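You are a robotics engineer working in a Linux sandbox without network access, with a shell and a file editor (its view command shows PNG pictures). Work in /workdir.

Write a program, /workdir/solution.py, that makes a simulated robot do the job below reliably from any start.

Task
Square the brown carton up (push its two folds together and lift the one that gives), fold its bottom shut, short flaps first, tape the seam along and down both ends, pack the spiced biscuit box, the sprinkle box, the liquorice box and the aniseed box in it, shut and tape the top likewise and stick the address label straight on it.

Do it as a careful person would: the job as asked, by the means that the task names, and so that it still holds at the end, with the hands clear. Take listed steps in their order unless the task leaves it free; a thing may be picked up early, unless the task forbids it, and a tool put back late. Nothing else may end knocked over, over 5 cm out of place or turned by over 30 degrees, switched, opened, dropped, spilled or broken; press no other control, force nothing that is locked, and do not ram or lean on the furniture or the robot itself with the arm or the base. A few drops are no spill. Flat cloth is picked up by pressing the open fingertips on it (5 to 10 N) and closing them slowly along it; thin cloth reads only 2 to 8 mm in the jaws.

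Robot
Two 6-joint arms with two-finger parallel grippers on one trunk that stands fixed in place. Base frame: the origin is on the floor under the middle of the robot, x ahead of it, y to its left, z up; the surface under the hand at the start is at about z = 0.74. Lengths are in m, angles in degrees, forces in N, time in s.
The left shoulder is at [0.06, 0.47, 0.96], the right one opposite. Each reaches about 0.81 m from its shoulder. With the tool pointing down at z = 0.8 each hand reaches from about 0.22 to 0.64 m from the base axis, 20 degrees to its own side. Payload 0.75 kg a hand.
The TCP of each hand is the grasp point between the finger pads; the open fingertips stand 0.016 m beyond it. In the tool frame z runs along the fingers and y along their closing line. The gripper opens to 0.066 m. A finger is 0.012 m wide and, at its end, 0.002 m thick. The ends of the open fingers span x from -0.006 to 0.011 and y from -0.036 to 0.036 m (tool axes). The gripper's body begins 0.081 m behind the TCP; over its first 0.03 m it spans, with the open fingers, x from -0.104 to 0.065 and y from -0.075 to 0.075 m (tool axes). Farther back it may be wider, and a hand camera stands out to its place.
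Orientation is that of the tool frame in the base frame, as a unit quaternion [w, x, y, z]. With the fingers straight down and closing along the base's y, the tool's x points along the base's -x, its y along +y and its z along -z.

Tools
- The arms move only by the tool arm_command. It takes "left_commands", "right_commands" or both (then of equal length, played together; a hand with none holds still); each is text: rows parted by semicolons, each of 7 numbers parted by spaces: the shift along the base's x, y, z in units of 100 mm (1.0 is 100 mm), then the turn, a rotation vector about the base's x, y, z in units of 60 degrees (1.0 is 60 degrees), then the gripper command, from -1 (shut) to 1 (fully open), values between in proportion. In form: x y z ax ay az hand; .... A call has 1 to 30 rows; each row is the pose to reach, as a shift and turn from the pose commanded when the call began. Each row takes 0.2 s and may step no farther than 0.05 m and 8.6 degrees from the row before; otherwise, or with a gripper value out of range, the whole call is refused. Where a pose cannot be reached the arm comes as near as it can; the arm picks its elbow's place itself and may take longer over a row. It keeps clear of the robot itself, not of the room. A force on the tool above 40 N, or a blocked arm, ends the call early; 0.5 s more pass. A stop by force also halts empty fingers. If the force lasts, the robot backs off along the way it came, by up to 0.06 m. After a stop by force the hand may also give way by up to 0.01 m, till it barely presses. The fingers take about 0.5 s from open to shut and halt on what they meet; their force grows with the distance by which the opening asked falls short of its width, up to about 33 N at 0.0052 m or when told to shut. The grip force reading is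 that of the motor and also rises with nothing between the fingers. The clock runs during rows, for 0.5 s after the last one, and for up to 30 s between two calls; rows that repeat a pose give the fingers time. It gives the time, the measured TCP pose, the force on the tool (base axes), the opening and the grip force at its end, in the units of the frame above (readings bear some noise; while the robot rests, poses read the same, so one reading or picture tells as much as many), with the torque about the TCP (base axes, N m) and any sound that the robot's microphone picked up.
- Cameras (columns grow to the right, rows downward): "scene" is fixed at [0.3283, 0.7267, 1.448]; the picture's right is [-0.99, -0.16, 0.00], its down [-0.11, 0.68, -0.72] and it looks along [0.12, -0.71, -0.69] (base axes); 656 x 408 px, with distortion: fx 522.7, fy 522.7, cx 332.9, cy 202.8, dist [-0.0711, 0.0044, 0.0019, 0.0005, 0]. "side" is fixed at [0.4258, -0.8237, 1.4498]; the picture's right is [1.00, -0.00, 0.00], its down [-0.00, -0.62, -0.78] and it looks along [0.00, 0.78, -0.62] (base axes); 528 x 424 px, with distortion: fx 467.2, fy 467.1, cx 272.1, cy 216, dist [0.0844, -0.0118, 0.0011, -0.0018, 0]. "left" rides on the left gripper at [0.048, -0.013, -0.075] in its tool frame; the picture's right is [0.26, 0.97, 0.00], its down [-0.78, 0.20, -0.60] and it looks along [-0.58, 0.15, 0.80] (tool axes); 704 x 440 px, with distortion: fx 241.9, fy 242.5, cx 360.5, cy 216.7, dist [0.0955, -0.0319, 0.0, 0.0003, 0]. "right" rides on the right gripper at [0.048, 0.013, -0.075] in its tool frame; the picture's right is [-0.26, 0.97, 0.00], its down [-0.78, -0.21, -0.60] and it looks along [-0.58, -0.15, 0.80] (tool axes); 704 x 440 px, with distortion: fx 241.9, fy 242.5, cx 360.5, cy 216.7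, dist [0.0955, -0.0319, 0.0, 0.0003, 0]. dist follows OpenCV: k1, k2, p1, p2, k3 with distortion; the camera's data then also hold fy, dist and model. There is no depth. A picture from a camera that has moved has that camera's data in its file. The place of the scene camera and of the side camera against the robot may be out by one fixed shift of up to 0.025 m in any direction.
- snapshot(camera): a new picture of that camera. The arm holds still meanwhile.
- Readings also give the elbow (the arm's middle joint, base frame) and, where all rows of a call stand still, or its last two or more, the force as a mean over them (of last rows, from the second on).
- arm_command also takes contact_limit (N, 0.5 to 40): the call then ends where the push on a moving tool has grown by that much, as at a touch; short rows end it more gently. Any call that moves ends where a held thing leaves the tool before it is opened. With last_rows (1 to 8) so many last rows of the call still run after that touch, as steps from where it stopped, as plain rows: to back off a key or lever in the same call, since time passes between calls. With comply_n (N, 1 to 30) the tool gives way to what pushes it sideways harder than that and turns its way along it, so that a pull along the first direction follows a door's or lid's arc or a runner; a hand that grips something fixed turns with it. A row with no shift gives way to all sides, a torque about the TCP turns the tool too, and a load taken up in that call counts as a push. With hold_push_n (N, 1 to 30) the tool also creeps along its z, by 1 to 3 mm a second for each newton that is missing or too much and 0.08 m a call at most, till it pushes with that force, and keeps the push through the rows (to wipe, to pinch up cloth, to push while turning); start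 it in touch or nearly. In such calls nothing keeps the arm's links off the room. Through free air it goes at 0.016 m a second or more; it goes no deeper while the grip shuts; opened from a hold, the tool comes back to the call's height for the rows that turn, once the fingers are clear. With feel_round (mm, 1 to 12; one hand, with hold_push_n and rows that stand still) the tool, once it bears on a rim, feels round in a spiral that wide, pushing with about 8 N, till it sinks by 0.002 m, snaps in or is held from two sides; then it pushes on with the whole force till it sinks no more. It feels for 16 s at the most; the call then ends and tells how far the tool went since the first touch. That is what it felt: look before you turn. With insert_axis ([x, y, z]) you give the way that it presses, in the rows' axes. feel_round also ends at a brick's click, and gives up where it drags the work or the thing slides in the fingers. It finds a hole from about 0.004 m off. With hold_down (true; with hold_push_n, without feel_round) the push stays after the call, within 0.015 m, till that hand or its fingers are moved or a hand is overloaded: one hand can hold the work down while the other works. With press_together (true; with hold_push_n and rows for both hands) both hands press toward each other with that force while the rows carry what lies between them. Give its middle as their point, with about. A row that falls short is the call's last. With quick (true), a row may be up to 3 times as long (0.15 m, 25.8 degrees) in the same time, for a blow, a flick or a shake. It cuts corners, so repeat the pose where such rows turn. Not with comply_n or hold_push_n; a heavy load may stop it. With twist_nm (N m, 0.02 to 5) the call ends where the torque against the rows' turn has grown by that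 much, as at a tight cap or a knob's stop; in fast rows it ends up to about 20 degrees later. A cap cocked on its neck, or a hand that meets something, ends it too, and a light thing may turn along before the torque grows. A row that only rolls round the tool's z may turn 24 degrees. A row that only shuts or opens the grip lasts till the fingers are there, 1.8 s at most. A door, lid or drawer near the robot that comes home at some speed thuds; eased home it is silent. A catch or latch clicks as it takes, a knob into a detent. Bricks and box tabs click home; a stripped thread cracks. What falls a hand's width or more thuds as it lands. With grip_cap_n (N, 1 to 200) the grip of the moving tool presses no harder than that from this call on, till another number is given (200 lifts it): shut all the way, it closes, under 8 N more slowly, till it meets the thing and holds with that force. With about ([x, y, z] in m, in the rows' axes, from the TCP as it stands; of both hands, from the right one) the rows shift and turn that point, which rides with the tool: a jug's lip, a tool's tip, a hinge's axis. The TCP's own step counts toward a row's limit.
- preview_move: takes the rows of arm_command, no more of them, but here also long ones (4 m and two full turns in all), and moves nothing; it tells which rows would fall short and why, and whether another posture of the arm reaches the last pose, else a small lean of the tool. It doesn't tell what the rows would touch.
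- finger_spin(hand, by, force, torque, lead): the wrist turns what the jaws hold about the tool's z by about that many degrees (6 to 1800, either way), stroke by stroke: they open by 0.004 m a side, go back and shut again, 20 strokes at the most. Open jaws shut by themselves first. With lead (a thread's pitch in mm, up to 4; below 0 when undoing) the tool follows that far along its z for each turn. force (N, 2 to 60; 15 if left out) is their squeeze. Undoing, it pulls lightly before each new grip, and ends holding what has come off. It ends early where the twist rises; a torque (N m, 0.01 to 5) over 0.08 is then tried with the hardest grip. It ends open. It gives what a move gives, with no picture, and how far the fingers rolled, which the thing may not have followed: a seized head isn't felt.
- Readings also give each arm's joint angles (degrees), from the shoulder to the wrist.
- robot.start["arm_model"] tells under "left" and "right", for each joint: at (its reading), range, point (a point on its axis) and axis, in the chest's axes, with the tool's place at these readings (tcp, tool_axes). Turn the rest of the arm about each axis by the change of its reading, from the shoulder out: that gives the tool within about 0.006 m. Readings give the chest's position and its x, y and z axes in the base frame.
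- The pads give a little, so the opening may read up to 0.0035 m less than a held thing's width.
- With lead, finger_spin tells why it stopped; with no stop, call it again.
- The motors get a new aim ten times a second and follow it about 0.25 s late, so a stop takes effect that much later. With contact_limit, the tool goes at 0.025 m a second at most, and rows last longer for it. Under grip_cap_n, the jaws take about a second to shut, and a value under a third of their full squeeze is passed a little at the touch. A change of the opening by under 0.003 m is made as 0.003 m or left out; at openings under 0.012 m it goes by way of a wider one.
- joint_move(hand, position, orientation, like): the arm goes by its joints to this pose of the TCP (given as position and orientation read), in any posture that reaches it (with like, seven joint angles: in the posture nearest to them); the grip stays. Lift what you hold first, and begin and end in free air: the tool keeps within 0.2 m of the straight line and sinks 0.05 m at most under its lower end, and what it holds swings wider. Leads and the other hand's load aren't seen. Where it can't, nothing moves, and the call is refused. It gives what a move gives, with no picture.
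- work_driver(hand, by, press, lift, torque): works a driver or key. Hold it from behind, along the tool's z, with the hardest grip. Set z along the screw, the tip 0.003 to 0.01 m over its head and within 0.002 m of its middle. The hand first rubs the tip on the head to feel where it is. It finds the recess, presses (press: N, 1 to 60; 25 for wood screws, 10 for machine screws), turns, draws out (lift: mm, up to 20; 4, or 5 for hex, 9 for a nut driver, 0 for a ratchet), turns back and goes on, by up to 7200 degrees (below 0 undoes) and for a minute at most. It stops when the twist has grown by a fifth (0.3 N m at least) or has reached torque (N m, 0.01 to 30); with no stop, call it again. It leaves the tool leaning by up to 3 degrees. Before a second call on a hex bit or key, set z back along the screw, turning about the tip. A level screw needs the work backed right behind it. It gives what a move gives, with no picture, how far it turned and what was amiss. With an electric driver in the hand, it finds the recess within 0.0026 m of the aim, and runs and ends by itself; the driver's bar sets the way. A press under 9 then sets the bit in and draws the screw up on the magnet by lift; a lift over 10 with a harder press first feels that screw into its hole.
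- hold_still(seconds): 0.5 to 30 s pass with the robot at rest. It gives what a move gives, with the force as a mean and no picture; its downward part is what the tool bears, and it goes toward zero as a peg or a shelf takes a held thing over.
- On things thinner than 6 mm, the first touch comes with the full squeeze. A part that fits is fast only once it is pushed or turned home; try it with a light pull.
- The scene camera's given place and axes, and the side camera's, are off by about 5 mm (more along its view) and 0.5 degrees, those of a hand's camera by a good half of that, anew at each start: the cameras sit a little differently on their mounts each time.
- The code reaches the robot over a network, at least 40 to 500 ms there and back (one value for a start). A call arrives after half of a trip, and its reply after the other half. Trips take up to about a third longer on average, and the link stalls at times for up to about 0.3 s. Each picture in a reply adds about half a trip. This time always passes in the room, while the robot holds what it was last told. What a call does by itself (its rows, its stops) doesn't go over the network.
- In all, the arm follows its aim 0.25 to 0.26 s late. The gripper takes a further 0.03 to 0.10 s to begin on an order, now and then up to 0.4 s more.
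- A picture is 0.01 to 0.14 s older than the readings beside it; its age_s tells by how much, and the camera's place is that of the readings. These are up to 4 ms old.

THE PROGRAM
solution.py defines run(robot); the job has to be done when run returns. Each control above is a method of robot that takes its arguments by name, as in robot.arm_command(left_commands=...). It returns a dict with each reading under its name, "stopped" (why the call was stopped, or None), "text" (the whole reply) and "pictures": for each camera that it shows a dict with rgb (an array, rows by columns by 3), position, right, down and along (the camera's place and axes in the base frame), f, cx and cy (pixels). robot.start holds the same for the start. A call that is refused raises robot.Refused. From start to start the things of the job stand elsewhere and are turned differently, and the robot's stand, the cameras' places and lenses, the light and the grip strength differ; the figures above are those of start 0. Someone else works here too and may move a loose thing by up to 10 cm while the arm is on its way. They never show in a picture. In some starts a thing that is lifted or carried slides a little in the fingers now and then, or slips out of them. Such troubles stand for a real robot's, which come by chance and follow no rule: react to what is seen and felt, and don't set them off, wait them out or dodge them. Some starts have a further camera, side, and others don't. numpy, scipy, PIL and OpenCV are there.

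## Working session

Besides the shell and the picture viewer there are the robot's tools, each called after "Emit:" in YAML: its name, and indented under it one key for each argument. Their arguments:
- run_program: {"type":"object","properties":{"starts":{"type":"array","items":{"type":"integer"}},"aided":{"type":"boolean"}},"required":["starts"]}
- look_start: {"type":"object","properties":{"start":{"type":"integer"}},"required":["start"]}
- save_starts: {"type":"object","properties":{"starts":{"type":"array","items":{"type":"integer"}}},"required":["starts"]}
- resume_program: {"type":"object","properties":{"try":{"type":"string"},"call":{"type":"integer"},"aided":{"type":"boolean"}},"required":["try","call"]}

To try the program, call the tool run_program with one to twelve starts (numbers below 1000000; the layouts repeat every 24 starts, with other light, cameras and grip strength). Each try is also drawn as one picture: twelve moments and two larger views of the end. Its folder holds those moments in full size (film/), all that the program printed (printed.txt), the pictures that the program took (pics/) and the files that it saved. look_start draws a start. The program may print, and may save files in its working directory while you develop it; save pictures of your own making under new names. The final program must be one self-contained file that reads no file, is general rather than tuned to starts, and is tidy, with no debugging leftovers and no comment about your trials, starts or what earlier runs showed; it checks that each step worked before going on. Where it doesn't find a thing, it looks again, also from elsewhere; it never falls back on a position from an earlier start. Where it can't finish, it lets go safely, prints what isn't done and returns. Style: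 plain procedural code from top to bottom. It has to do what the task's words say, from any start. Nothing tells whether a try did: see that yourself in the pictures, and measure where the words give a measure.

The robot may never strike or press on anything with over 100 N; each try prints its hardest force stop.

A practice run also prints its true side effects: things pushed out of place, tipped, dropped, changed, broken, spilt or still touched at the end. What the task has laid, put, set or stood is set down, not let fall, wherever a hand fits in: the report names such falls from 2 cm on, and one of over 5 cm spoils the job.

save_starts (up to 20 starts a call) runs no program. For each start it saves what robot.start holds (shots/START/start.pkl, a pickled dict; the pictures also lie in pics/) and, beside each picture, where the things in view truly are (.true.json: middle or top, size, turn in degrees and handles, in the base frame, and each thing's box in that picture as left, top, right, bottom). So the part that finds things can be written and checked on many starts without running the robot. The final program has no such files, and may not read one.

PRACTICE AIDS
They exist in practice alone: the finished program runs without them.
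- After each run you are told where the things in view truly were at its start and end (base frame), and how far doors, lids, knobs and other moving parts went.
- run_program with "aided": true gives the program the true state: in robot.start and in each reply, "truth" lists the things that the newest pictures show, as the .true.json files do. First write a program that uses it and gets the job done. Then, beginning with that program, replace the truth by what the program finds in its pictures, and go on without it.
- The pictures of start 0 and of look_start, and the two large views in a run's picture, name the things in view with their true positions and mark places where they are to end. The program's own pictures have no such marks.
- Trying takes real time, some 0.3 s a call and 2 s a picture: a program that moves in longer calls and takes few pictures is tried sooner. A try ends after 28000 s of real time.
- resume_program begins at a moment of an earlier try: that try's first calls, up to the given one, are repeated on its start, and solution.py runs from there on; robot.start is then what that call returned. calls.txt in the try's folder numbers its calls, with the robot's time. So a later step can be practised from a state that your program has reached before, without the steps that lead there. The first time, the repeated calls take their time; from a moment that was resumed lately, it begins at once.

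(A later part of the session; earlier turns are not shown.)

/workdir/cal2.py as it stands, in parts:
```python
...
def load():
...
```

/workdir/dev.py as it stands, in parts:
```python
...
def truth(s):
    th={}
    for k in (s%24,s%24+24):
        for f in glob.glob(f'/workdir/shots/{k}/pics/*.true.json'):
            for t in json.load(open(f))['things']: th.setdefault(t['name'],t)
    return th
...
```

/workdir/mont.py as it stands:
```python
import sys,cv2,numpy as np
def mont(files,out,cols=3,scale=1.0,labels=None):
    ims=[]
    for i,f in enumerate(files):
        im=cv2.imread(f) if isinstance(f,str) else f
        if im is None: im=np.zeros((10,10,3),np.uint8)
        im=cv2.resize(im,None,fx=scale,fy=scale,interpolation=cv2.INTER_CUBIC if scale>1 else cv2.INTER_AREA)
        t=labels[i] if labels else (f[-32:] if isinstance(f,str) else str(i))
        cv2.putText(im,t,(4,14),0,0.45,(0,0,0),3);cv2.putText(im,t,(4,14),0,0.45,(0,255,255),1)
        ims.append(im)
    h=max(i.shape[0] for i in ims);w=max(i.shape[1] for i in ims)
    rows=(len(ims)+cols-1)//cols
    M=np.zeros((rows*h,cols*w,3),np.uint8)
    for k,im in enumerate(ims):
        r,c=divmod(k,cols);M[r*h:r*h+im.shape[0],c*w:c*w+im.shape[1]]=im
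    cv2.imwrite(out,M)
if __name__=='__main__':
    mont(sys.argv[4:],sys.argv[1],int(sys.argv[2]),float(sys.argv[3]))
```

```bash
cd /workdir; cat src/pack.py src/label.py src/find.py src/e3.py
```

```text
BOXES = {'spiced biscuit box': np.array([0.14, 0.055, 0.04]), 'sprinkle box': np.array([0.11, 0.055, 0.04]),
         'liquorice box': np.array([0.075, 0.05, 0.03]), 'aniseed box': np.array([0.08, 0.045, 0.032])}
SLOTS = dict(zip(BOXES, ((0.023, 0.0), (-0.02, 0.0), (0.024, 0.04), (-0.022, 0.04))))
GENTLE = 11
DECK = (pose([-0.35, 0, 0]), (1.02, 2.0, 0.86))


def lattice(xs, ys, zs, n=4):
    return np.array(list(itertools.product(*[np.linspace(*r, n) for r in (xs, ys, zs)])))


def hand_points(gap):
    """Points on a hand's fingers, rail, cameras and wrist, in the tool frame."""
    fingers = [(x, s * (gap / 2 + y), 0.016 - d) for d in np.linspace(0, 0.085, 8) for s in (1, -1)
               for x in (-0.003 - 0.4 * min(d, 0.05), 0.008 + 0.27 * d) for y in (0, 0.002 + 0.4 * min(d, 0.06))]
    return np.vstack([fingers, lattice((-0.025, 0.025), (-0.075, 0.075), (-0.095, -0.075), 5),
                      lattice((0.03, 0.063), (-0.025, 0.025), (-0.1, -0.072), 3),
                      lattice((-0.12, -0.05), (-0.022, 0.022), (-0.14, -0.095), 3),
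                      lattice((-0.033, 0.033), (-0.033, 0.033), (-0.22, -0.1), 4)])


def distance_to(solid, points):
    """How far points lie outside a cuboid, given by the pose of its base's middle and its size."""
    B, size = solid
    return (np.abs(at(inv(B), points) - [0, 0, size[2] / 2]) - np.array(size) / 2).max(-1)


def can_follow(h, poses, least=6):
    return (max(np.linalg.norm(T[:3, 3] - T[:3, 2] * HAND - SHOULDER[h]) for T in poses) < 0.595
            and any(leeway(h, q, poses) > least for q in postures(h, poses[0])))


def box_holds(size):
    """Ways to hold a box across its width, the plainest first: the hand in the box's frame, and a roll allowed at the grasp."""
    holds = []
    for lean, roll, along in itertools.product(range(0, 51, 5), (0, -10, 10), (0, size[0] / 2 - 0.018)):
        M = ry(np.radians(lean)) @ frame(-UP, x=[1, 0, 0])
        tip = np.array([along - 0.008 * np.tan(np.radians(lean)), 0, max(size[2] - 0.022, 0.011)])
        holds.append((lean / 5 + abs(roll) / 2 + 5 * (along > 0), pose(tip - M @ [0.003, 0, 0.016], M), roll))
    return [hold[1:] for hold in sorted(holds, key=lambda hold: hold[0])]


def on_box(B, size, hold, roll):
    middle = [0, 0, size[2] / 2]
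    return B @ pose(middle, rx(np.radians(roll))) @ inv(pose(middle)) @ hold


def ways_to_pick(B, size, others):
    """Each hand, box pose and hold with which a box can be taken from among other things."""
    far = max(B[0, 3] + 0.07, 0.65)
    for hold, roll in box_holds(size):
        for h, F in itertools.product(HANDS, (B, B @ pose([0, 0, 0], rz(np.pi)))):
            T = on_box(F, size, hold, roll)
            points = at(T, hand_points(OPEN))
            if (points[:, 0].max() < far and all(distance_to(o, points).min() > 0.004 for o in [DECK, *others])
                    and can_follow(h, [backed(T, 0.05), T, shifted(T, 0.02 * UP)])):
                yield h, F, hold, roll


def way_in(h, E, name, hold):
    """A hand's poses that bring a box down between the flaps to its slot, or None if there is no room."""
    size, (edge, level) = BOXES[name], SLOTS[name]
    side, M = np.sign(edge), rz(np.radians(-90 * MIRROR[h]))
    for y in (0.04, 0.03, 0.02, 0.01):
        fits = []
        for tilt in range(19, 32, 2):
            roll = ry(np.radians(-tilt * side))
            T = pose(np.array([edge, y, level + CARD - RIM]) + roll @ [side * size[1] / 2, 0, 0], roll @ M) @ hold
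            inside = at(T, hand_points(size[1] + 0.008))
            room = [SHORT / 2, LONG / 2] - np.abs(inside[inside[:, 2] < RIM + FLAP + 0.005, :2]).max(0)
            fits.append((min(room[0], 0.008) if room[1] > 0.008 else 0, -tilt, T))
        room, _, T = max(fits)
        way = [pose([0, y, RIM + FLAP + z], M) @ hold for z in (0.015, -0.02)]
        way = [E @ A for A in way + [shifted(T, z * UP) for z in (0.115 - level, 0.02, 0.001)]]
        if room > 0.004 and y - size[0] / 2 > -0.032 and can_follow(h, way):
            return way
    return None


def pick_box(h, B, size, hold, roll):
    """Takes a box gently and lifts it. False if it isn't in the fingers."""
    T = on_box(B, size, hold, roll)
    go({h: backed(T, 0.045)}, step=0.02, rest=1)
    settle({h: backed(T, 0.045)})
    if go({h: T}, step=0.01, rest=1, may_stop=True):
        go({h + '_grip': SHUT, 'rows': 3}, grip_cap_n=GENTLE, rest=3)
        dprint('gripped %.1f %.1f' % (opening(h) * 1000, S['read'][h + '_finger_force']))
        if abs(opening(h) - size[1]) < 0.005 and go({h: raised(h, T, T[2, 3] + 0.07)}, step=0.012, may_stop=True):
            return abs(opening(h) - size[1]) < 0.005
    return False


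def let_go_of_box(h, size):
    go({h + '_grip': min(size[1] + 0.011, OPEN), 'rows': 3}, {h: backed(S['aim'][h], 0.03)}, step=0.008, grip_cap_n=200)


def put_in(h, way, size):
    travel({h: way[0]}, way[0][2, 3], {h: way})
    settle({h: way[0]}, 0.002)
    go(*[{h: T} for T in way[1:-1]], step=0.015, rest=1)
    dprint('low')
    go({h: way[-1]}, step=0.007, rest=1)
    dprint('down')
    let_go_of_box(h, size)
    go({h: shifted(way[2], 0.01 * UP)}, {h: way[1]}, {h: way[0]}, step=0.02)


def put_down(h, B, size, hold):
    T = B @ hold
    travel({h: shifted(T, 0.03 * UP)}, T[2, 3] + 0.07, {h: [T]})
    go({h: T}, step=0.008, rest=1)
    let_go_of_box(h, size)
    go({h: backed(T, 0.06)})


def swing_round(B, size):
    """Pushes on one end of a box that lies too far off until it points at the nearer shoulder."""
    h = min(HANDS, key=lambda h: np.linalg.norm(B[:3, 3] - SHOULDER[h]))
    out = unit((B[:3, 3] - SHOULDER[h]) * [1, 1, 0])
    F = B if B[:3, 0] @ out > 0 else B @ pose([0, 0, 0], rz(np.pi))
    turn = np.arctan2(F[:3, 1] @ out, F[:3, 0] @ out)
    lever = size[0] / 2 - 0.008
    pivot = pose([-(size[0] ** 2 + size[1] ** 2) / 14 / lever, 0, 0])
    M = frame(out - UP, x=-UP)

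    def touching(angle, gap):
        tip = at(F @ pivot @ pose([0, 0, 0], rz(angle)) @ inv(pivot), [lever, -np.sign(turn) * (size[1] / 2 + gap), 0.016])
        return within_reach(h, pose(tip - M @ [-0.003, 0, 0.016], M))

    way = [touching(a, 0.002) for a in np.linspace(0, turn - np.sign(turn) * min(0.3, abs(turn) / 2), 7)]
    start = touching(0, 0.018)
    travel({h: backed(start, 0.05)}, 0.98, {h: way}, **{h + '_grip': SHUT})
    go({h: start}, step=0.015, rest=1)
    settle({h: start})
    go(*[{h: T} for T in way], step=0.006, rest=1)
    go({h: backed(way[-1], 0.06)}, step=0.02)


LABEL, LABEL_LEVEL, NIP, SLANT = np.array([0.114, 0.076]), 0.815, 0.013, 35


def on_label(L, along, up):
    """The right hand pointing along the label L, its fingertips one over the other at a place from the label's free end."""
    M = ry(np.radians(SLANT)) @ frame([1, 0, 0], x=[0, 1, 0])
    return L @ pose([along - LABEL[0] / 2, 0, up] - M @ [0.0025, 0, 0.016], M)


def dabbing(L, along, across, up):
    """The left hand's shut fingertips at a place on the label L, leaning away from its free end."""
    M = frame([-np.sin(np.radians(30)), 0, -np.cos(np.radians(30))], x=[1, 0, 0])
    return L @ pose([along, across, up] - M @ [0.008, 0, 0.016], M)


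def blue_colour(view):
    red, yellow, _ = colours(view)
    return ramp(-red, 0.08, 0.2) * ramp(-yellow, 0.05, 0.18)


def red_colour(view):
    red, yellow, _ = colours(view)
    return ramp(red - yellow, 0.15, 0.35) * ramp(red, 0.1, 0.25)


def yellow_colour(view):
    red, yellow, _ = colours(view)
    return ramp(yellow - 1.6 * red, 0.2, 0.4) * ramp(red, -0.03, 0.03)


def orange_colour(view):
    red, yellow, _ = colours(view)
    return ramp(red, 0.15, 0.25) * ramp(yellow, 0.45, 0.65)


def grey_colour(view):
    red, yellow, _ = colours(view)
    return ramp(np.abs(red - 0.03), 0.17, 0.1) * ramp(np.abs(yellow - 0.03), 0.25, 0.17) * (1 - table_colour(view))


def whiteness(view):
    """How much whiter than the table each pixel is, as a logarithm."""
    least = np.log(cv2.GaussianBlur(view['rgb'].min(2).astype(np.float32), (0, 0), 0.7) + 4)
    return least - np.average(least, weights=table_colour(view) + 1e-3)


def seen_from_above(views, fields, levels):
    """The mean of the pictures' fields on some levels over the table."""
    total = sum(from_above(v, f, z) for v, f in zip(views, fields) for z in levels)
    count = sum(from_above(v, 1, z) for v in views for z in levels)
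    return total / (count + 0.1 * len(levels) * len(views))


def around(place, reach):
    return np.hypot(MAP_X - place[0], MAP_Y - place[1]) < reach


def cuboid(xs, ys, zs):
    corners = np.array(list(itertools.product(xs, ys, zs)), float)
    return corners[[[0, 1, 3, 2], [4, 5, 7, 6], [0, 1, 5, 4], [2, 3, 7, 6], [0, 2, 6, 4], [1, 3, 7, 5]]]


def disc(middle, radius):
    rim = np.array([rz(a)[:, 0] * radius * 1.007 + middle for a in np.radians(np.arange(0, 361, 15))])
    return np.array([[middle, *rim[k:k + 3]] for k in range(0, 24, 2)])


def rim_samples(faces):
    """Edge samples round each of some four-cornered faces."""
    along = (np.roll(faces, -1, 1) - faces)[:, :, None]
    P = faces[:, :, None] + along * np.linspace(0.08, 0.92, 10)[:, None]
    return np.stack([P, P + 0.02 * along, P + 0.02 * (faces.mean(1)[:, None, None] - P)], 3).reshape(-1, 3, 3)


def on_silhouette(view, samples):
    """Which edge samples bound the picture of the faces, with the pixels just inside and just outside them."""
    p, n = across_edges(view, samples)
    covered = np.zeros(view['clear'].shape, np.uint8)
    for face in p.reshape(-1, 40, 2):
        face = face[np.isfinite(face[:, 0])]
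        if len(face) > 2:
            cv2.fillPoly(covered, [np.round(face).astype(np.int32)], 1)
    uv = p[:, None] + n[:, None] * np.array([3, -3, -6])[:, None]
    chosen = np.flatnonzero((sample(view['clear'], uv) > 0.99).all(1) & (sample(covered, uv)[:, 1:] == 0).all(1))
    return chosen, uv[chosen, :2]


def fit_shape(views, fields, shape, guess, doubt, reaches=(24, 14, 8, 4, 3)):
    """Fits a shape's numbers so that its silhouette lies where the fields rise. Gives them and a quality from 0 to 1."""
    n, x = len(guess), np.zeros(len(guess) + 2 * len(views))
    slack = np.array([[0.8 if v['camera'] in HANDS else 2.5] for v in views])

    def misses(x):
        P = rim_samples(shape(guess + x[:n] * doubt))[:, 0]
        return [edge_misses(v, P[k], f) + f[2] @ shift for v, (k, f), shift in zip(views, found, x[n:].reshape(-1, 2) * slack)]

    for reach in reaches:
        samples, found = rim_samples(shape(guess + x[:n] * doubt)), []
        for v, field in zip(views, fields):
            k = np.append(on_silhouette(v, samples)[0], 0)
            found.append((k, find_edges(v, field, samples[k], reach)))
        x = descend(misses, x, max(reach / 5, 0.7))
    samples, agree, differ = rim_samples(shape(guess + x[:n] * doubt)), 0, 10
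    for v, field in zip(views, fields):
        uv = on_silhouette(v, samples)[1]
        inside, outside = sample(field, uv).T if len(uv) else np.zeros((2, 1))
        agree, differ = agree + (inside - outside > 0.6).sum(), differ + ((inside < -0.5) | (outside > 0.5)).sum()
    return guess + x[:n] * doubt, agree / (agree + differ)


def find_box(views, name, near=None):
    """A box's pose and its size as it lies, on its back or on its side, with the quality of the fit."""
    own = [BOX_COLOURS[name](v) for v in views]
    levels = TABLE + np.array([0.012, 0.028])
    score = seen_from_above(views, own, levels) - 0.4 * ramp(seen_from_above(views, map(table_colour, views), levels), 0, 0.35)
    _, *place = best_place(score, rectangle(*BOXES[name][:2], 0.016), 0.1, range(0, 180, 10),
                           (MAP_Y > -0.22) if near is None else around(near, 0.16))
    fields, fits = [0.4 * c - table_colour(v) for v, c in zip(views, own)], []
    for size, favour in ((BOXES[name], 0.0), (BOXES[name][[0, 2, 1]], -0.08)):
        faces = cuboid(*(size[:, None] * [[-0.5, 0.5], [-0.5, 0.5], [0, 1]]))
        p, quality = fit_shape(views, fields, lambda p: at(level_pose(*p), faces), np.array(place), [0.015, 0.015, 12], (14, 8, 4, 3))
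        fits.append((level_pose(*p), size, quality + favour))
    return max(fits, key=lambda fit: fit[2])


BOX_COLOURS = dict(zip(BOXES, (red_colour, yellow_colour, lambda view: grey_colour(view) - blue_colour(view), blue_colour)))
HUB, GUN_LEVEL = np.array([0.036, 0.01, 0.0]), 0.769


def gun_faces():
    """The blue parts of the tape gun: the hub's upper side and the handle."""
    handle = [cuboid(xs, (-0.027, -0.006), (-0.015, 0.015)) for xs in ((-0.152, -0.08), (-0.08, -0.024))]
    return np.vstack([disc(HUB + 0.0245 * UP, 0.0355), *handle])


def gun_in_hand(view):
    """The right hand's pose in the frame of the gun that it holds, with the quality of the fit."""
    def held(p):
        return ON_HANDLE @ inv(small_pose(p))

    view = dict(view, T=inv(view['tool']) @ view['read'] @ small_pose(S['mount']['right']))
    fits = [fit_shape([view], [2 * blue_colour(view) - 1], lambda p: at(inv(held(p)), gun_faces()),
                      np.array([0, 0, 0, 0, droop, 0.0]), [5, 1, 5, 0.5, 8, 0.5], (40, 24, 12, 6, 4)) for droop in (0, -12, -24)]
    p, quality = max(fits, key=lambda fit: fit[1])
    return held(p), quality


def find_gun(views):
    def seen(x, y):
        r, off = np.hypot(x - HUB[0], y - HUB[1]), np.maximum(np.abs(x + 0.089) - 0.064, np.abs(y + 0.016) - 0.012)
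        return np.where((r < 0.037) | (off < 0), 1.0, -0.5 * ((r < 0.055) | (off < 0.015)))

    fields = [2 * blue_colour(v) - 1 for v in views]
    score = seen_from_above(views, [blue_colour(v) for v in views], [GUN_LEVEL + 0.02])
    _, *place = best_place(score, seen, 0.18, range(-180, 180, 6))
    p, quality = fit_shape(views, fields, lambda p: at(level_pose(*p, GUN_LEVEL), gun_faces()), np.array(place), [0.015, 0.015, 8], (14, 8, 4, 3))
    return level_pose(*p, GUN_LEVEL), quality


def label_face():
    return cuboid(*(LABEL[:, None] * [-0.5, 0.5]), (0, 0))[-1:]


def fit_label(views, level, near, yaws):
    """The label on a level, within a few centimetres of a place."""
    score = seen_from_above(views, [np.clip(whiteness(v), -0.3, 1.2) for v in views], [level])
    _, *place = best_place(score + 0.3, rectangle(*LABEL, 0.019), 0.11, yaws, around(near, 0.06))
    paper = at(level_pose(*place, level), lattice((-0.04, 0.04), (-0.028, 0.028), (0, 0), 5))[None]
    fields = [np.clip(4 * (whiteness(v) - np.percentile(sample(whiteness(v), project(v, paper)), 75) + 0.25), -1, 1) for v in views]
    p, quality = fit_shape(views, fields, lambda p: at(level_pose(*p, level), label_face()), np.array(place), [0.012, 0.012, 8], (12, 6, 3))
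    return level_pose(*p, level), quality


def find_label(views):
    """The label on its feeder, which is the one grey block on the right."""
    score = seen_from_above(views, [grey_colour(v) - table_colour(v) for v in views], [LABEL_LEVEL - 0.005])
    _, x, y, _ = best_place(score, rectangle(0.135, 0.118, 0.03), 0.14, range(-45, 45, 15), around([0.65, -0.36], 0.27))
    return fit_label(views, LABEL_LEVEL, (x - 0.015, y), range(-66, 67, 6))


def carton_faces(shear, upper, lower):
    """The walls and flaps of the upright carton; flaps are given by their angles: near, far, left, right."""
    a = np.radians(shear)
    x, y = (SHORT / 2 + CARD * np.cos(a)) * rz(a)[:, 0], np.array([0, LONG / 2 + CARD * np.cos(a), 0])
    faces = []
    for k, (out, half) in enumerate(((-x, y), (x, y), (y, x), (-y, x))):
        inward = unit(np.cross(half, UP)) * -np.sign(np.cross(half, UP) @ out)
        faces.append([out + i * half + j * TOP * UP for i, j in ((-1, -1), (1, -1), (1, 1), (-1, 1))])
        for up, angle in ((UP, np.radians(upper[k])), (-UP, np.radians(lower[k]))):
            hinge, edge = out + up * (RIM + 0.002 * np.sin(angle)), half - unit(half) * 0.005
            free = (FLAP if k < 2 else FLAP - CARD) * (up * np.cos(angle) + inward * np.sin(angle))
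            faces.append([hinge - edge, hinge + edge, hinge + edge + free, hinge - edge + free])
    return np.array(faces)


def lying_tube(x, y, yaw, angle):
    """The middle of the tube that lies on a long wall at x and y, with its short walls raised by an angle."""
    t = np.radians(angle)
    return level_pose(x, y, yaw) @ pose([0, -SHORT / 2 * np.cos(t), SIDE * np.sin(t) + CARD * np.cos(t) ** 2])


def lying_faces(p):
    return at(lying_tube(*p[:4]) @ pose([0, 0, 0], ry(-np.pi / 2)), carton_faces(p[3] - 90, p[4:8], p[8:12]))


def standing_faces(p, level):
    return at(level_pose(*p[:3], level), carton_faces(p[3], p[4:8], p[8:12]))


def fit_carton(views, shape, guess, doubt):
    """Fits a carton's shape, from where it is expected and from where its footprint fits best."""
    fields, corners = [card_colour(v) + orange_colour(v) - table_colour(v) for v in views], shape(guess).reshape(-1, 3)
    own = at(inv(level_pose(*guess[:3])), corners)
    levels = TABLE + own[:, 2].max() * np.array([0.2, 0.5, 0.8])
    _, *place = best_place(seen_from_above(views, fields, levels), rectangle(*np.ptp(own[:, :2], axis=0), 0.04), 0.3,
                           guess[2] + np.arange(-56, 57, 7), around(corners.mean(0), 0.2))
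    middle = (own.max(0) + own.min(0)) / 2
    other = np.array([*at(level_pose(*place), -middle)[:2], place[2], *guess[3:]])
    return max((fit_shape(views, fields, shape, g, doubt) for g in (guess, other)), key=lambda fit: fit[1])
def run(robot):
    dbegin(robot)
    S['tag']='survey'
    survey()
    mark('cal')
    S['tag']='over'
    travel({'left':sighting('left',[0.36,0.27,1.08],[0.47,0.27,0.74],20),'right':sighting('right',[0.4,-0.36,1.08],[0.52,-0.38,0.76],20)},1.0)
    look('left');look('right')
    S['tag']='gun'
    if 'blue tape gun' in TR:
        G=lying();H=G@ON_HANDLE
        travel({'right':shifted(H,0.12*UP)},0.95,right_grip=OPEN);look('right')
        travel({'right':sighting('right',at(G,[-0.05,0,0.24]),at(G,[-0.02,0,0]),15)},0.95);look('right')
    S['tag']='label'
    if 'address label' in TR:
        t=TR['address label'];L=level_pose(*t['centre'][:2],t['yaw']+90,LABEL_LEVEL)
        travel({'right':sighting('right',at(L,[-0.1,0,0.16]),at(L,[0,0,0]),20)},0.95);look('right')
    keep()
    print(sorted(k for k in TR if 'carton' not in k))
```

```bash
cd /workdir; cat dry.py lv.py sh.py world.py dev.py; cat t5.py | head -50
```

```text
"""kinematic dry run: exec(open('dry.py').read()) after setting PARTS"""
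import sys,pickle
import numpy as np
exec(''.join(open('/workdir/src/%s.py'%p).read() for p in PARTS))
np.set_printoptions(precision=3,suppress=True,linewidth=200)
RESUME=None
def box(x,y,z,n=4): return np.array([(a,b,c) for a in np.linspace(*x,n) for b in np.linspace(*y,n) for c in np.linspace(*z,n)])
def hand_cloud(w):
    f=[(x,s*(w/2+y),0.016-d) for d in np.linspace(0,0.085,8) for x in (-0.003-d*0.4*min(1,0.05/(d+1e-9)),0.008+d*0.27) for y in (0,0.002+d*0.4) for s in (1,-1)]
    cyl=[(r*np.cos(a),r*np.sin(a),z) for z,r in ((-0.1,0.033),(-0.12,0.033),(-0.14,0.033),(-0.16,0.035),(-0.18,0.04),(-0.2,0.04),(-0.23,0.035)) for a in np.arange(12)*np.pi/6]
    return np.vstack([f,cyl,box((-0.025,0.025),(-0.075,0.075),(-0.095,-0.075),7),box((0.03,0.063),(-0.025,0.025),(-0.1,-0.072)),box((-0.12,-0.05),(-0.022,0.022),(-0.14,-0.095),5)])
class Dry:
    class Refused(Exception): pass
    def __init__(s,q=None):
        s.q=q or {'left':np.array([52.3,19,67.7,0.1,94.7,52.1]),'right':np.array([41.6,12.6,89.7,0.1,79.1,41.4])}
        s.cmd={h:fk(h,s.q[h]+SAG*levers(h,s.q[h])) for h in HANDS};s.w={h:0.066 for h in HANDS};s.t=0;s.n=0;s.log=[];s.start=s.reply();s.start['pictures']={};s.held={}
    def reply(s,text=''):
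        r={'time':s.t,'stopped':None,'text':text}
        for h in HANDS:
            T=fk(h,s.q[h]);r.update({h+'_position':T[:3,3],h+'_orientation':to_quat(T[:3,:3]),h+'_joint angles':np.insert(s.q[h],2,0),h+'_ft_force':np.zeros(3),h+'_ft_torque':np.zeros(3),h+'_grip_width':max(s.w[h],0.003),h+'_finger_force':0})
        return r
    def hold_still(s,seconds): s.t+=seconds;return s.reply()
    def joint_move(s,hand,position,orientation,like):
        q=np.delete(like,2);s.cmd[hand]=fk(hand,q);s.q[hand]=q-SAG*levers(hand,q);s.t+=2;s.flips=getattr(s,'flips',0)+1;return s.reply()
    def cloud(s,h):
        T,e,w=fk(h,s.q[h],True)
        ring=np.array([[1,0,0],[-1,0,0],[0,1,0],[0,-1,0],[0,0,1],[0,0,-1]])*0.035
        return np.vstack([at(T,hand_cloud(s.w[h])),*([at(T,s.held[h])] if h in s.held else []),(np.linspace(e,w,10)[:,None]+ring).reshape(-1,3)])
    def arm_command(s,**a):
        from scipy.spatial import cKDTree
        rows={h:np.array([[float(v) for v in r.split()] for r in a[h+'_commands'].split(';')]) for h in HANDS if h+'_commands' in a}
        A=dict(s.cmd);s.n+=1;bad=''
        for k in range(len(next(iter(rows.values())))):
            for h,R in rows.items():
                r=R[k];T=pose(A[h][:3,3]+r[:3]/10,cv2.Rodrigues(np.radians(r[3:6]*60))[0]@A[h][:3,:3]);s.cmd[h]=T;s.w[h]=(r[6]+1)*0.033
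                c=ik(h,T);q0=s.q[h]+SAG*levers(h,s.q[h]);q=min(c,key=lambda q:np.abs(q-q0).sum(),default=None)
                if q is None or np.abs(q-q0).max()>70:
                    print('DRY: %s unreachable/jump call %d row %d'%(h,s.n,k),T[:3,3],q0.round(),None if q is None else q.round());return s.reply('out of reach')
                s.q[h]=q-SAG*levers(h,q)
            P={h:s.cloud(h) for h in HANDS};e={'n':s.n,'hh':cKDTree(P['left']).query(P['right'])[0].min()}
            for h in HANDS:
                q=s.q[h];p=P[h];w=fk(h,q,True)[2];body=p[64:]
                e[h]=(np.minimum(q-JOINT_LO,JOINT_HI-q).min(),abs(q[4]),0.604-np.linalg.norm(w-SHOULDER[h]),body[:,2].min()-TABLE,np.maximum(p[:,0]-0.15,p[:,2]-0.85).min(),q.copy(),fk(h,q),s.w[h])
            s.log.append(e);s.t+=0.2
        s.t+=1
        return s.reply()
    def report(s,name):
        L=s.log;s.log=[]
        if not L: return
        print('%-10s calls %d rows %d hand-hand %.0f |'%(name,len({e['n'] for e in L}),len(L),1000*min(e['hh'] for e in L)),*['%s lim %.0f q5 %.0f reach %.0f table %.0f deck %.0f |'%(h[0],*[min(e[h][i] for e in L)*m for i,m in enumerate((1,1,1000,1000,1000))]) for h in HANDS])
        return L
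def show(*a): pass
def dprint(*a): pass

def mark(*a): pass
GUN=np.vstack([box((-0.153,-0.02),(-0.027,-0.005),(-0.016,0.016),6),[(0.036+0.055*np.cos(a),0.007+0.055*np.sin(a),z) for a in np.arange(16)*np.pi/8 for z in (-0.029,0,0.029)],box((0.09,0.155),(-0.06,-0.02),(-0.029,0.029))])
def st(*a): pass
PARTS='kin cam mot see start sq stand flap turn tape pack label find'.split()
import sys,glob,json,pickle
exec(''.join(open('/workdir/src/%s.py'%p).read() for p in PARTS))
from dev import gam,draw
from mont import mont
np.set_printoptions(precision=3,suppress=True,linewidth=200)
def views(run,start=None):
    d=[x for x in sorted(glob.glob('/workdir/runs/%03d_*'%run)) if start is None or x.endswith('start%d'%start)][0]
    return pickle.load(open(d+'/views.pkl','rb'))
def save(ims,cols=3,sc=1,names=None): mont([gam(np.ascontiguousarray(i[:,:,::-1]),0.75) for i in ims],'v/a.png',cols,sc,names or ['']*len(ims))

def gl(TR):
    g=TR['blue tape gun'];c=np.array(g['centre']);d=c-np.array(g['handles'][0])
    return level_pose(c[0],c[1],np.degrees(np.arctan2(d[1],d[0])-np.arctan2(0.0175,0.0935)),0.769)
def recal(run,s,name='cal'):
    d=[x for x in sorted(glob.glob('/workdir/runs/%03d_*'%run)) if x.endswith('start%d'%s)][0]
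    V=pickle.load(open(d+'/views.pkl','rb'));St=pickle.load(open(d+'/mark_%s.pkl'%name,'rb'))['S']
    for v in V: v['T']=camera_pose(v,St['offset'].get(v['camera']),St['mount'][v['camera']]);v.pop('colours',0)
    return V
def dif(A,B,m=360):
    D=inv(B)@A;return '%3.0f %3.0f %5.1f'%(*(D[:2,3]*1000),(np.degrees(np.arctan2(D[1,0],D[0,0]))+m/2)%m-m/2)
def over(v,faces,col=(255,0,255),im=None):
    im=v['rgb'].copy() if im is None else im;colours(v);sm=rim_samples(faces);k,_=on_silhouette(v,sm)
    for p in project(v,sm[k,0]): cv2.circle(im,(int(round(p[0])),int(round(p[1]))),1,col,-1)
    return im
# usage: sh.py run cols scale [index list or camera filter]
from dev import *
d=sorted(glob.glob('runs/%03d_*'%int(sys.argv[1].split(':')[0])))
if ':' in sys.argv[1]: d=[x for x in d if x.endswith('start'+sys.argv[1].split(':')[1])]
d=d[0]
fs=[f for f in sorted(glob.glob(d+'/pics/*.png')) if '/000_' not in f]
sel=sys.argv[4:]
if sel and sel[0]=='film': fs=sorted(glob.glob(d+'/film/*.png'));sel=sel[1:]
if sel and sel[0]=='own': fs=sorted(glob.glob(d+'/*.png')+glob.glob(d+'/*.jpg'));fs=[f for f in fs if 'film' not in f];sel=sel[1:]
if sel and not sel[0].lstrip('-').replace(':','').replace('-','').isdigit(): fs=[f for f in fs if sel[0] in os.path.basename(f)];sel=sel[1:]
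if sel:
    o=[]
    for s in sel:
        if ':' in s: o+=fs[slice(*[int(x) if x else None for x in s.split(':')])]
        else: o.append(fs[int(s)])
    fs=o
print(len(fs))
mont([gam(cv2.imread(f),0.75) for f in fs],'v/a.png',int(sys.argv[2]),float(sys.argv[3]),[os.path.basename(f) for f in fs])
"""layout facts for dry runs -> world.pkl"""
from lv import *
from dev import truth,startviews
W={}
EDGE=dict(enumerate([.12,.14,.19,.18,.15,.16,.14,.296,.14,.16,.212,.24,.14,.15,.21,.19,.2,.26,.268,.19,.2,.145,.21,.15]))
LEFT=dict(enumerate([.52,.5,.6,.53,.6,.55,.6,.53,.58,.65,.65,.66,.5,.53,.6,.55,.7,.58,.62,.55,.46,.49,.67,.48]))
for s in range(24):
    t=truth(s)
    for f in glob.glob('runs/1*_start%d/views.pkl'%s)[:1]:
        if s!=18: t.update(pickle.load(open(f,'rb'))[0]['TR']);t.update({k:v for k,v in pickle.load(open(f,'rb'))[-1]['TR'].items() if k=='blue tape gun'})
    if 'blue tape gun' in t: G=gl(t)
    else:
        V=[dict(v,camera=c,opening=0.066) for k in (s,s+24) if k<40 for c,v in startviews(k).items()]
        G,q=find_gun(V);print(s,'vision',G[:2,3],q)
    c=t['brown carton'];l=t['address label']
    W[s]=dict(G=G,C=level_pose(*c['centre'][:2],c['yaw']+90),L=level_pose(*l['centre'][:2],l['yaw']+90,LABEL_LEVEL),B={n:level_pose(*t[n]['centre'][:2],t[n]['yaw']) for n in BOXES},edge=EDGE[s],left=LEFT[s])
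pickle.dump(W,open('world.pkl','wb'))
def gun_dist(G,P):
    p=at(inv(G),P);z=p[:,2]
    roll=np.maximum(np.hypot(p[:,0]-0.036,p[:,1]-0.01)-0.055,z-0.027)
    return np.minimum(roll,np.maximum(np.maximum(np.abs(p[:,0]+0.088)-0.064,np.abs(p[:,1]+0.016)-0.011),z-0.015))
for s,w in W.items():
    C=w['C'];o=[]
    for lean in (20,10):
        P=at(C@pusher('right',-LONG/2-SHORT-0.012,0.008,lean),hand_points(0.05));o.append(gun_dist(w['G'],P).min())
    P=at(C@pusher('left',LONG/2+0.008,0.006,15),hand_points(0.05))
    print(s,'C',C[:2,3],'hub',at(w['G'],HUB)[:2],'gun clear',np.round(o,3),'boxes',np.round([distance_to((w['B'][n],BOXES[n]),P).min() for n in BOXES],3))
import sys,json,glob,pickle,os,re
import numpy as np, cv2
exec(open('/workdir/src/kin.py').read()+open('/workdir/src/cam.py').read())
from mont import mont
np.set_printoptions(precision=4,suppress=True,linewidth=200)
def loadview(f):
    p=json.load(open(f[:-4]+'.json')); p['rgb']=cv2.imread(f)[:,:,::-1]
    return make_view(p)
def ortho(v,T,xr,yr,res,z=0):
    xs=np.arange(xr[0],xr[1],res);ys=np.arange(yr[1],yr[0],-res)
    X,Y=np.meshgrid(xs,ys);P=at(T,np.stack([X,Y,0*X+z],-1))
    return sample(v['rgb'],project(v,P))
def grid(im,xr,yr,res,step=0.02):
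    im=im.copy()
    for x in np.arange(np.ceil(xr[0]/step)*step,xr[1],step):
        u=int(round((x-xr[0])/res)); im[::4,min(u,im.shape[1]-1)]=(255,255,255); cv2.putText(im,'%d'%round(x*1000),(u+2,im.shape[0]-4),0,0.4,(255,255,0),1)
    for y in np.arange(np.ceil(yr[0]/step)*step,yr[1],step):
        u=int(round((yr[1]-y)/res)); im[min(u,im.shape[0]-1),::4]=(255,255,255); cv2.putText(im,'%d'%round(y*1000),(2,u-2),0,0.4,(255,255,0),1)
    return im
def gam(im,g=0.6): return (255*(im/255.)**g).astype('uint8')
def truth(s):
    th={}
    for k in (s%24,s%24+24):
        for f in glob.glob(f'/workdir/shots/{k}/pics/*.true.json'):
            for t in json.load(open(f))['things']: th.setdefault(t['name'],t)
    return th
def startviews(s):
    d=pickle.load(open(f'/workdir/shots/{s}/start.pkl','rb'))
    return {c:make_view(p) for c,p in d['pictures'].items()}
def scatter(series,out,cols=3,size=(380,260)):
    ims=[]
    for name,x,y in series:
        im=np.full((size[1],size[0],3),255,np.uint8);x=np.array(x,float);y=np.array(y,float)
        x0,x1,y0,y1=x.min(),x.max()+1e-9,y.min(),y.max()+1e-9
        f=lambda a,b:(int(20+(a-x0)/(x1-x0)*(size[0]-40)),int(size[1]-20-(b-y0)/(y1-y0)*(size[1]-45)))
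        cv2.line(im,f(x0,0),f(x1,0),(200,200,200));cv2.line(im,f(0,y0),f(0,y1),(200,200,200))
        for a,b in zip(x,y): cv2.circle(im,f(a,b),2,(200,0,0),-1)
        cv2.putText(im,'x %.3g..%.3g  y %.3g..%.3g'%(x0,x1,y0,y1),(4,size[1]-4),0,0.4,(0,0,0),1)
        ims.append(im)
    mont(ims,out,cols,1.0,[s[0] for s in series])
def flat_lines(C):
    L=[]
    def rect(x0,x1,y0,y1,z0,z1):
        P=[[x0,y0,z0],[x1,y0,z0],[x1,y1,z1],[x0,y1,z1]]
        for i in range(4): L.append(at(C,np.linspace(P[i],P[(i+1)%4],30)))
    rect(-0.0505,0.0505,0.12,-0.05,0.007,0.013);rect(-0.0505,0.0505,-0.05,-0.29,0.0135,0.0135)
    for s in (1,-1):
        rect(s*0.0505,s*0.134,0.117,-0.047,0.007,0.013);rect(s*0.0505,s*0.138,-0.053,-0.287,0.0135,0.0135)
    return L
def draw(v,L,col=(255,0,0),im=None,T=None,sc=1):
    im=cv2.resize(v['rgb'],None,fx=sc,fy=sc,interpolation=cv2.INTER_CUBIC) if im is None else im
    for l in L:
        p=(project(v,l,T)+0.5)*sc-0.5
        for a,b in zip(p[:-1],p[1:]):
            if np.isfinite(a).all() and np.isfinite(b).all() and np.abs([a,b]).max()<5000: cv2.line(im,tuple(np.round(a*16).astype(int)),tuple(np.round(b*16).astype(int)),col,1,cv2.LINE_AA,4)
    return im
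PARTS='kin cam mot see start sq stand flap turn tape pack label'.split()
exec(open('dry.py').read())
import json,glob
from dev import truth
E=level_pose(0.385,-0.1,46,TABLE+TOP)
for s in range(24):
    t=truth(s)['address label'];L=level_pose(*t['centre'][:2],t['yaw']+90,LABEL_LEVEL)
    R=Dry();begin(R)
    out=[]
    for half in (-1,1):
      G=E@pose([0.042*half,0,TOP],rz(np.pi/2))
      for side in (1,-1):
        for tilt in (25,35,45):
          T=on_label(L,tilt,side)
          way=[backed(T,0.05),T]+[shifted(on_label(between(L,G,s),tilt,side),0.07*UP) for s in np.linspace(0,1,12)]+[on_label(G,tilt,side)]
          out.append(max([leeway('right',q,way)*1 for q in postures('right',way[0])],default=-9))
    print(s,t['centre'][:2],t['yaw']+90,np.round(out).astype(int), [q.round() for q in ik('right',on_label(L,35,1))][:1])
```

```bash
cd /workdir; mkdir -p old && cp -r src old/src9
python3 - <<'E'
import json,glob,collections,pickle,numpy as np
c=collections.Counter()
for f in glob.glob('shots/*/pics/*.true.json'):
    for t in json.load(open(f))['things']: c[t['name']]+=1
print(c)
from dev import truth
t=truth(4)
for k in t:
    if 'carton' not in k and 'box' not in k: print(t[k])
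W=pickle.load(open('world.pkl','rb'))
for s,w in W.items():
    yaw=lambda T:np.degrees(np.arctan2(T[1,0],T[0,0]))
    print(s,'C %.2f %.2f %.0f'%(*w['C'][:2,3],yaw(w['C'])),'G %.2f %.2f %.0f'%(*w['G'][:2,3],yaw(w['G'])),'L %.2f %.2f %.0f'%(*w['L'][:2,3],yaw(w['L'])),*['| %.2f %.2f %.0f'%(*B[:2,3],yaw(B)) for B in w['B'].values()])
E
```

```text
Counter({'brown carton': 160, 'spiced biscuit box': 160, 'brown carton inside': 160, 'sprinkle box': 160, 'liquorice box': 160, 'aniseed box': 160, 'address label': 160, 'brown carton left wall': 160, 'brown carton back wall': 152, 'brown carton left bottom flap': 148, 'brown carton front bottom flap': 148, 'brown carton front top flap': 148, 'brown carton back bottom flap': 144, 'brown carton left top flap': 144, 'brown carton back top flap': 136, 'blue tape gun': 88, 'brown carton right wall': 48, 'brown carton right bottom flap': 32, 'brown carton right top flap': 24, 'label feeder': 12})
{'name': 'address label', 'centre': [0.588, -0.298, 0.815], 'size': [0.076, 0.114, 0.0], 'yaw': -98.0, 'tilt': 0, 'foot_top_z': [0.814, 0.816], 'box': [298, 89, 328, 113]}
{'name': 'blue tape gun', 'centre': [0.366, -0.365, 0.769], 'size': [0.307, 0.125, 0.058], 'yaw': -1.0, 'tilt': 0, 'foot_top_z': [0.74, 0.798], 'handles': [[0.273, -0.381, 0.769]], 'box': [363, 94, 450, 178]}
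0 C 0.34 -0.11 2 G 0.36 -0.54 -21 L 0.64 -0.37 -33 | 0.40 0.13 179 | 0.26 0.28 -170 | 0.46 0.30 -80 | 0.54 0.04 128
1 C 0.44 -0.03 0 G 0.41 -0.38 0 L 0.70 -0.37 12 | 0.31 0.31 -50 | 0.50 0.27 -170 | 0.55 0.17 -30 | 0.28 0.12 32
2 C 0.40 -0.07 0 G 0.41 -0.49 -10 L 0.61 -0.42 0 | 0.40 0.12 16 | 0.43 0.27 179 | 0.60 -0.08 -176 | 0.61 0.23 -121
3 C 0.40 -0.06 2 G 0.41 -0.46 3 L 0.66 -0.33 11 | 0.32 0.33 136 | 0.59 0.23 -176 | 0.50 0.33 80 | 0.42 0.19 37
4 C 0.35 0.01 24 G 0.37 -0.36 -1 L 0.59 -0.30 -8 | 0.28 0.34 45 | 0.41 0.25 66 | 0.55 0.12 92 | 0.57 0.34 -142
5 C 0.38 -0.02 8 G 0.37 -0.41 -3 L 0.60 -0.33 -13 | 0.28 0.29 -112 | 0.42 0.21 96 | 0.42 0.42 61 | 0.54 0.17 174
6 C 0.32 0.05 -8 G 0.38 -0.42 -1 L 0.61 -0.35 -20 | 0.51 0.24 -179 | 0.31 0.27 72 | 0.54 0.15 156 | 0.58 0.39 -8
7 C 0.50 -0.11 -5 G 0.54 -0.52 -12 L 0.77 -0.38 -4 | 0.43 0.34 -55 | 0.40 0.18 -74 | 0.64 0.10 -92 | 0.62 0.24 71
8 C 0.39 -0.02 -11 G 0.36 -0.49 -3 L 0.58 -0.33 16 | 0.25 0.34 173 | 0.40 0.19 94 | 0.53 0.17 99 | 0.56 0.30 118
9 C 0.40 0.09 0 G 0.41 -0.34 -10 L 0.61 -0.27 0 | 0.41 0.43 -92 | 0.40 0.28 164 | 0.59 0.33 17 | 0.59 -0.02 51
10 C 0.40 0.09 0 G 0.41 -0.34 -10 L 0.61 -0.27 0 | 0.28 0.30 -71 | 0.39 0.38 -77 | 0.62 0.20 -86 | 0.57 0.29 80
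11 C 0.36 0.11 9 G 0.44 -0.30 -10 L 0.68 -0.27 4 | 0.39 0.32 8 | 0.54 0.43 -15 | 0.65 0.12 -112 | 0.57 0.25 3
12 C 0.29 -0.04 0 G 0.35 -0.40 -14 L 0.64 -0.36 -21 | 0.28 0.35 -101 | 0.31 0.18 111 | 0.52 0.14 -66 | 0.50 0.00 -58
13 C 0.38 -0.07 10 G 0.38 -0.46 -27 L 0.63 -0.37 -21 | 0.24 0.24 -103 | 0.38 0.14 -68 | 0.39 0.29 22 | 0.54 0.22 34
14 C 0.37 0.05 -4 G 0.41 -0.36 -12 L 0.63 -0.34 12 | 0.31 0.26 -134 | 0.38 0.41 147 | 0.49 0.27 -97 | 0.58 0.10 -134
15 C 0.41 0.01 13 G 0.40 -0.37 -9 L 0.71 -0.36 -7 | 0.34 0.32 86 | 0.54 0.36 -97 | 0.64 -0.08 131 | 0.60 0.10 -77
16 C 0.35 0.14 3 G 0.42 -0.30 14 L 0.68 -0.20 -33 | 0.32 0.36 107 | 0.48 0.37 137 | 0.64 0.46 47 | 0.62 0.26 -112
17 C 0.46 -0.08 1 G 0.47 -0.45 -11 L 0.67 -0.37 0 | 0.63 0.26 125 | 0.31 0.34 -88 | 0.40 0.33 63 | 0.65 0.09 -172
18 C 0.45 0.04 0 G 0.47 -0.39 -12 L 0.67 -0.32 0 | 0.37 0.26 163 | 0.47 0.39 17 | 0.61 0.35 0 | 0.64 0.11 -41
19 C 0.41 -0.06 15 G 0.38 -0.47 -8 L 0.72 -0.33 -27 | 0.37 0.24 71 | 0.58 0.26 -99 | 0.50 0.14 -94 | 0.61 0.13 -164
20 C 0.33 -0.13 16 G 0.42 -0.54 1 L 0.65 -0.45 -20 | 0.30 0.12 -84 | 0.52 0.24 131 | 0.45 0.10 -174 | 0.65 -0.09 -157
21 C 0.32 0.01 -9 G 0.40 -0.44 -12 L 0.67 -0.39 15 | 0.25 0.31 88 | 0.34 0.22 107 | 0.47 0.27 111 | 0.52 0.14 73
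22 C 0.40 0.09 0 G 0.41 -0.34 -10 L 0.61 -0.27 0 | 0.25 0.38 89 | 0.44 0.24 -178 | 0.59 0.27 -152 | 0.53 0.42 -171
23 C 0.36 -0.10 -11 G 0.36 -0.49 -10 L 0.56 -0.42 0 | 0.32 0.10 169 | 0.35 0.22 91 | 0.58 0.06 67 | 0.46 0.17 147
```

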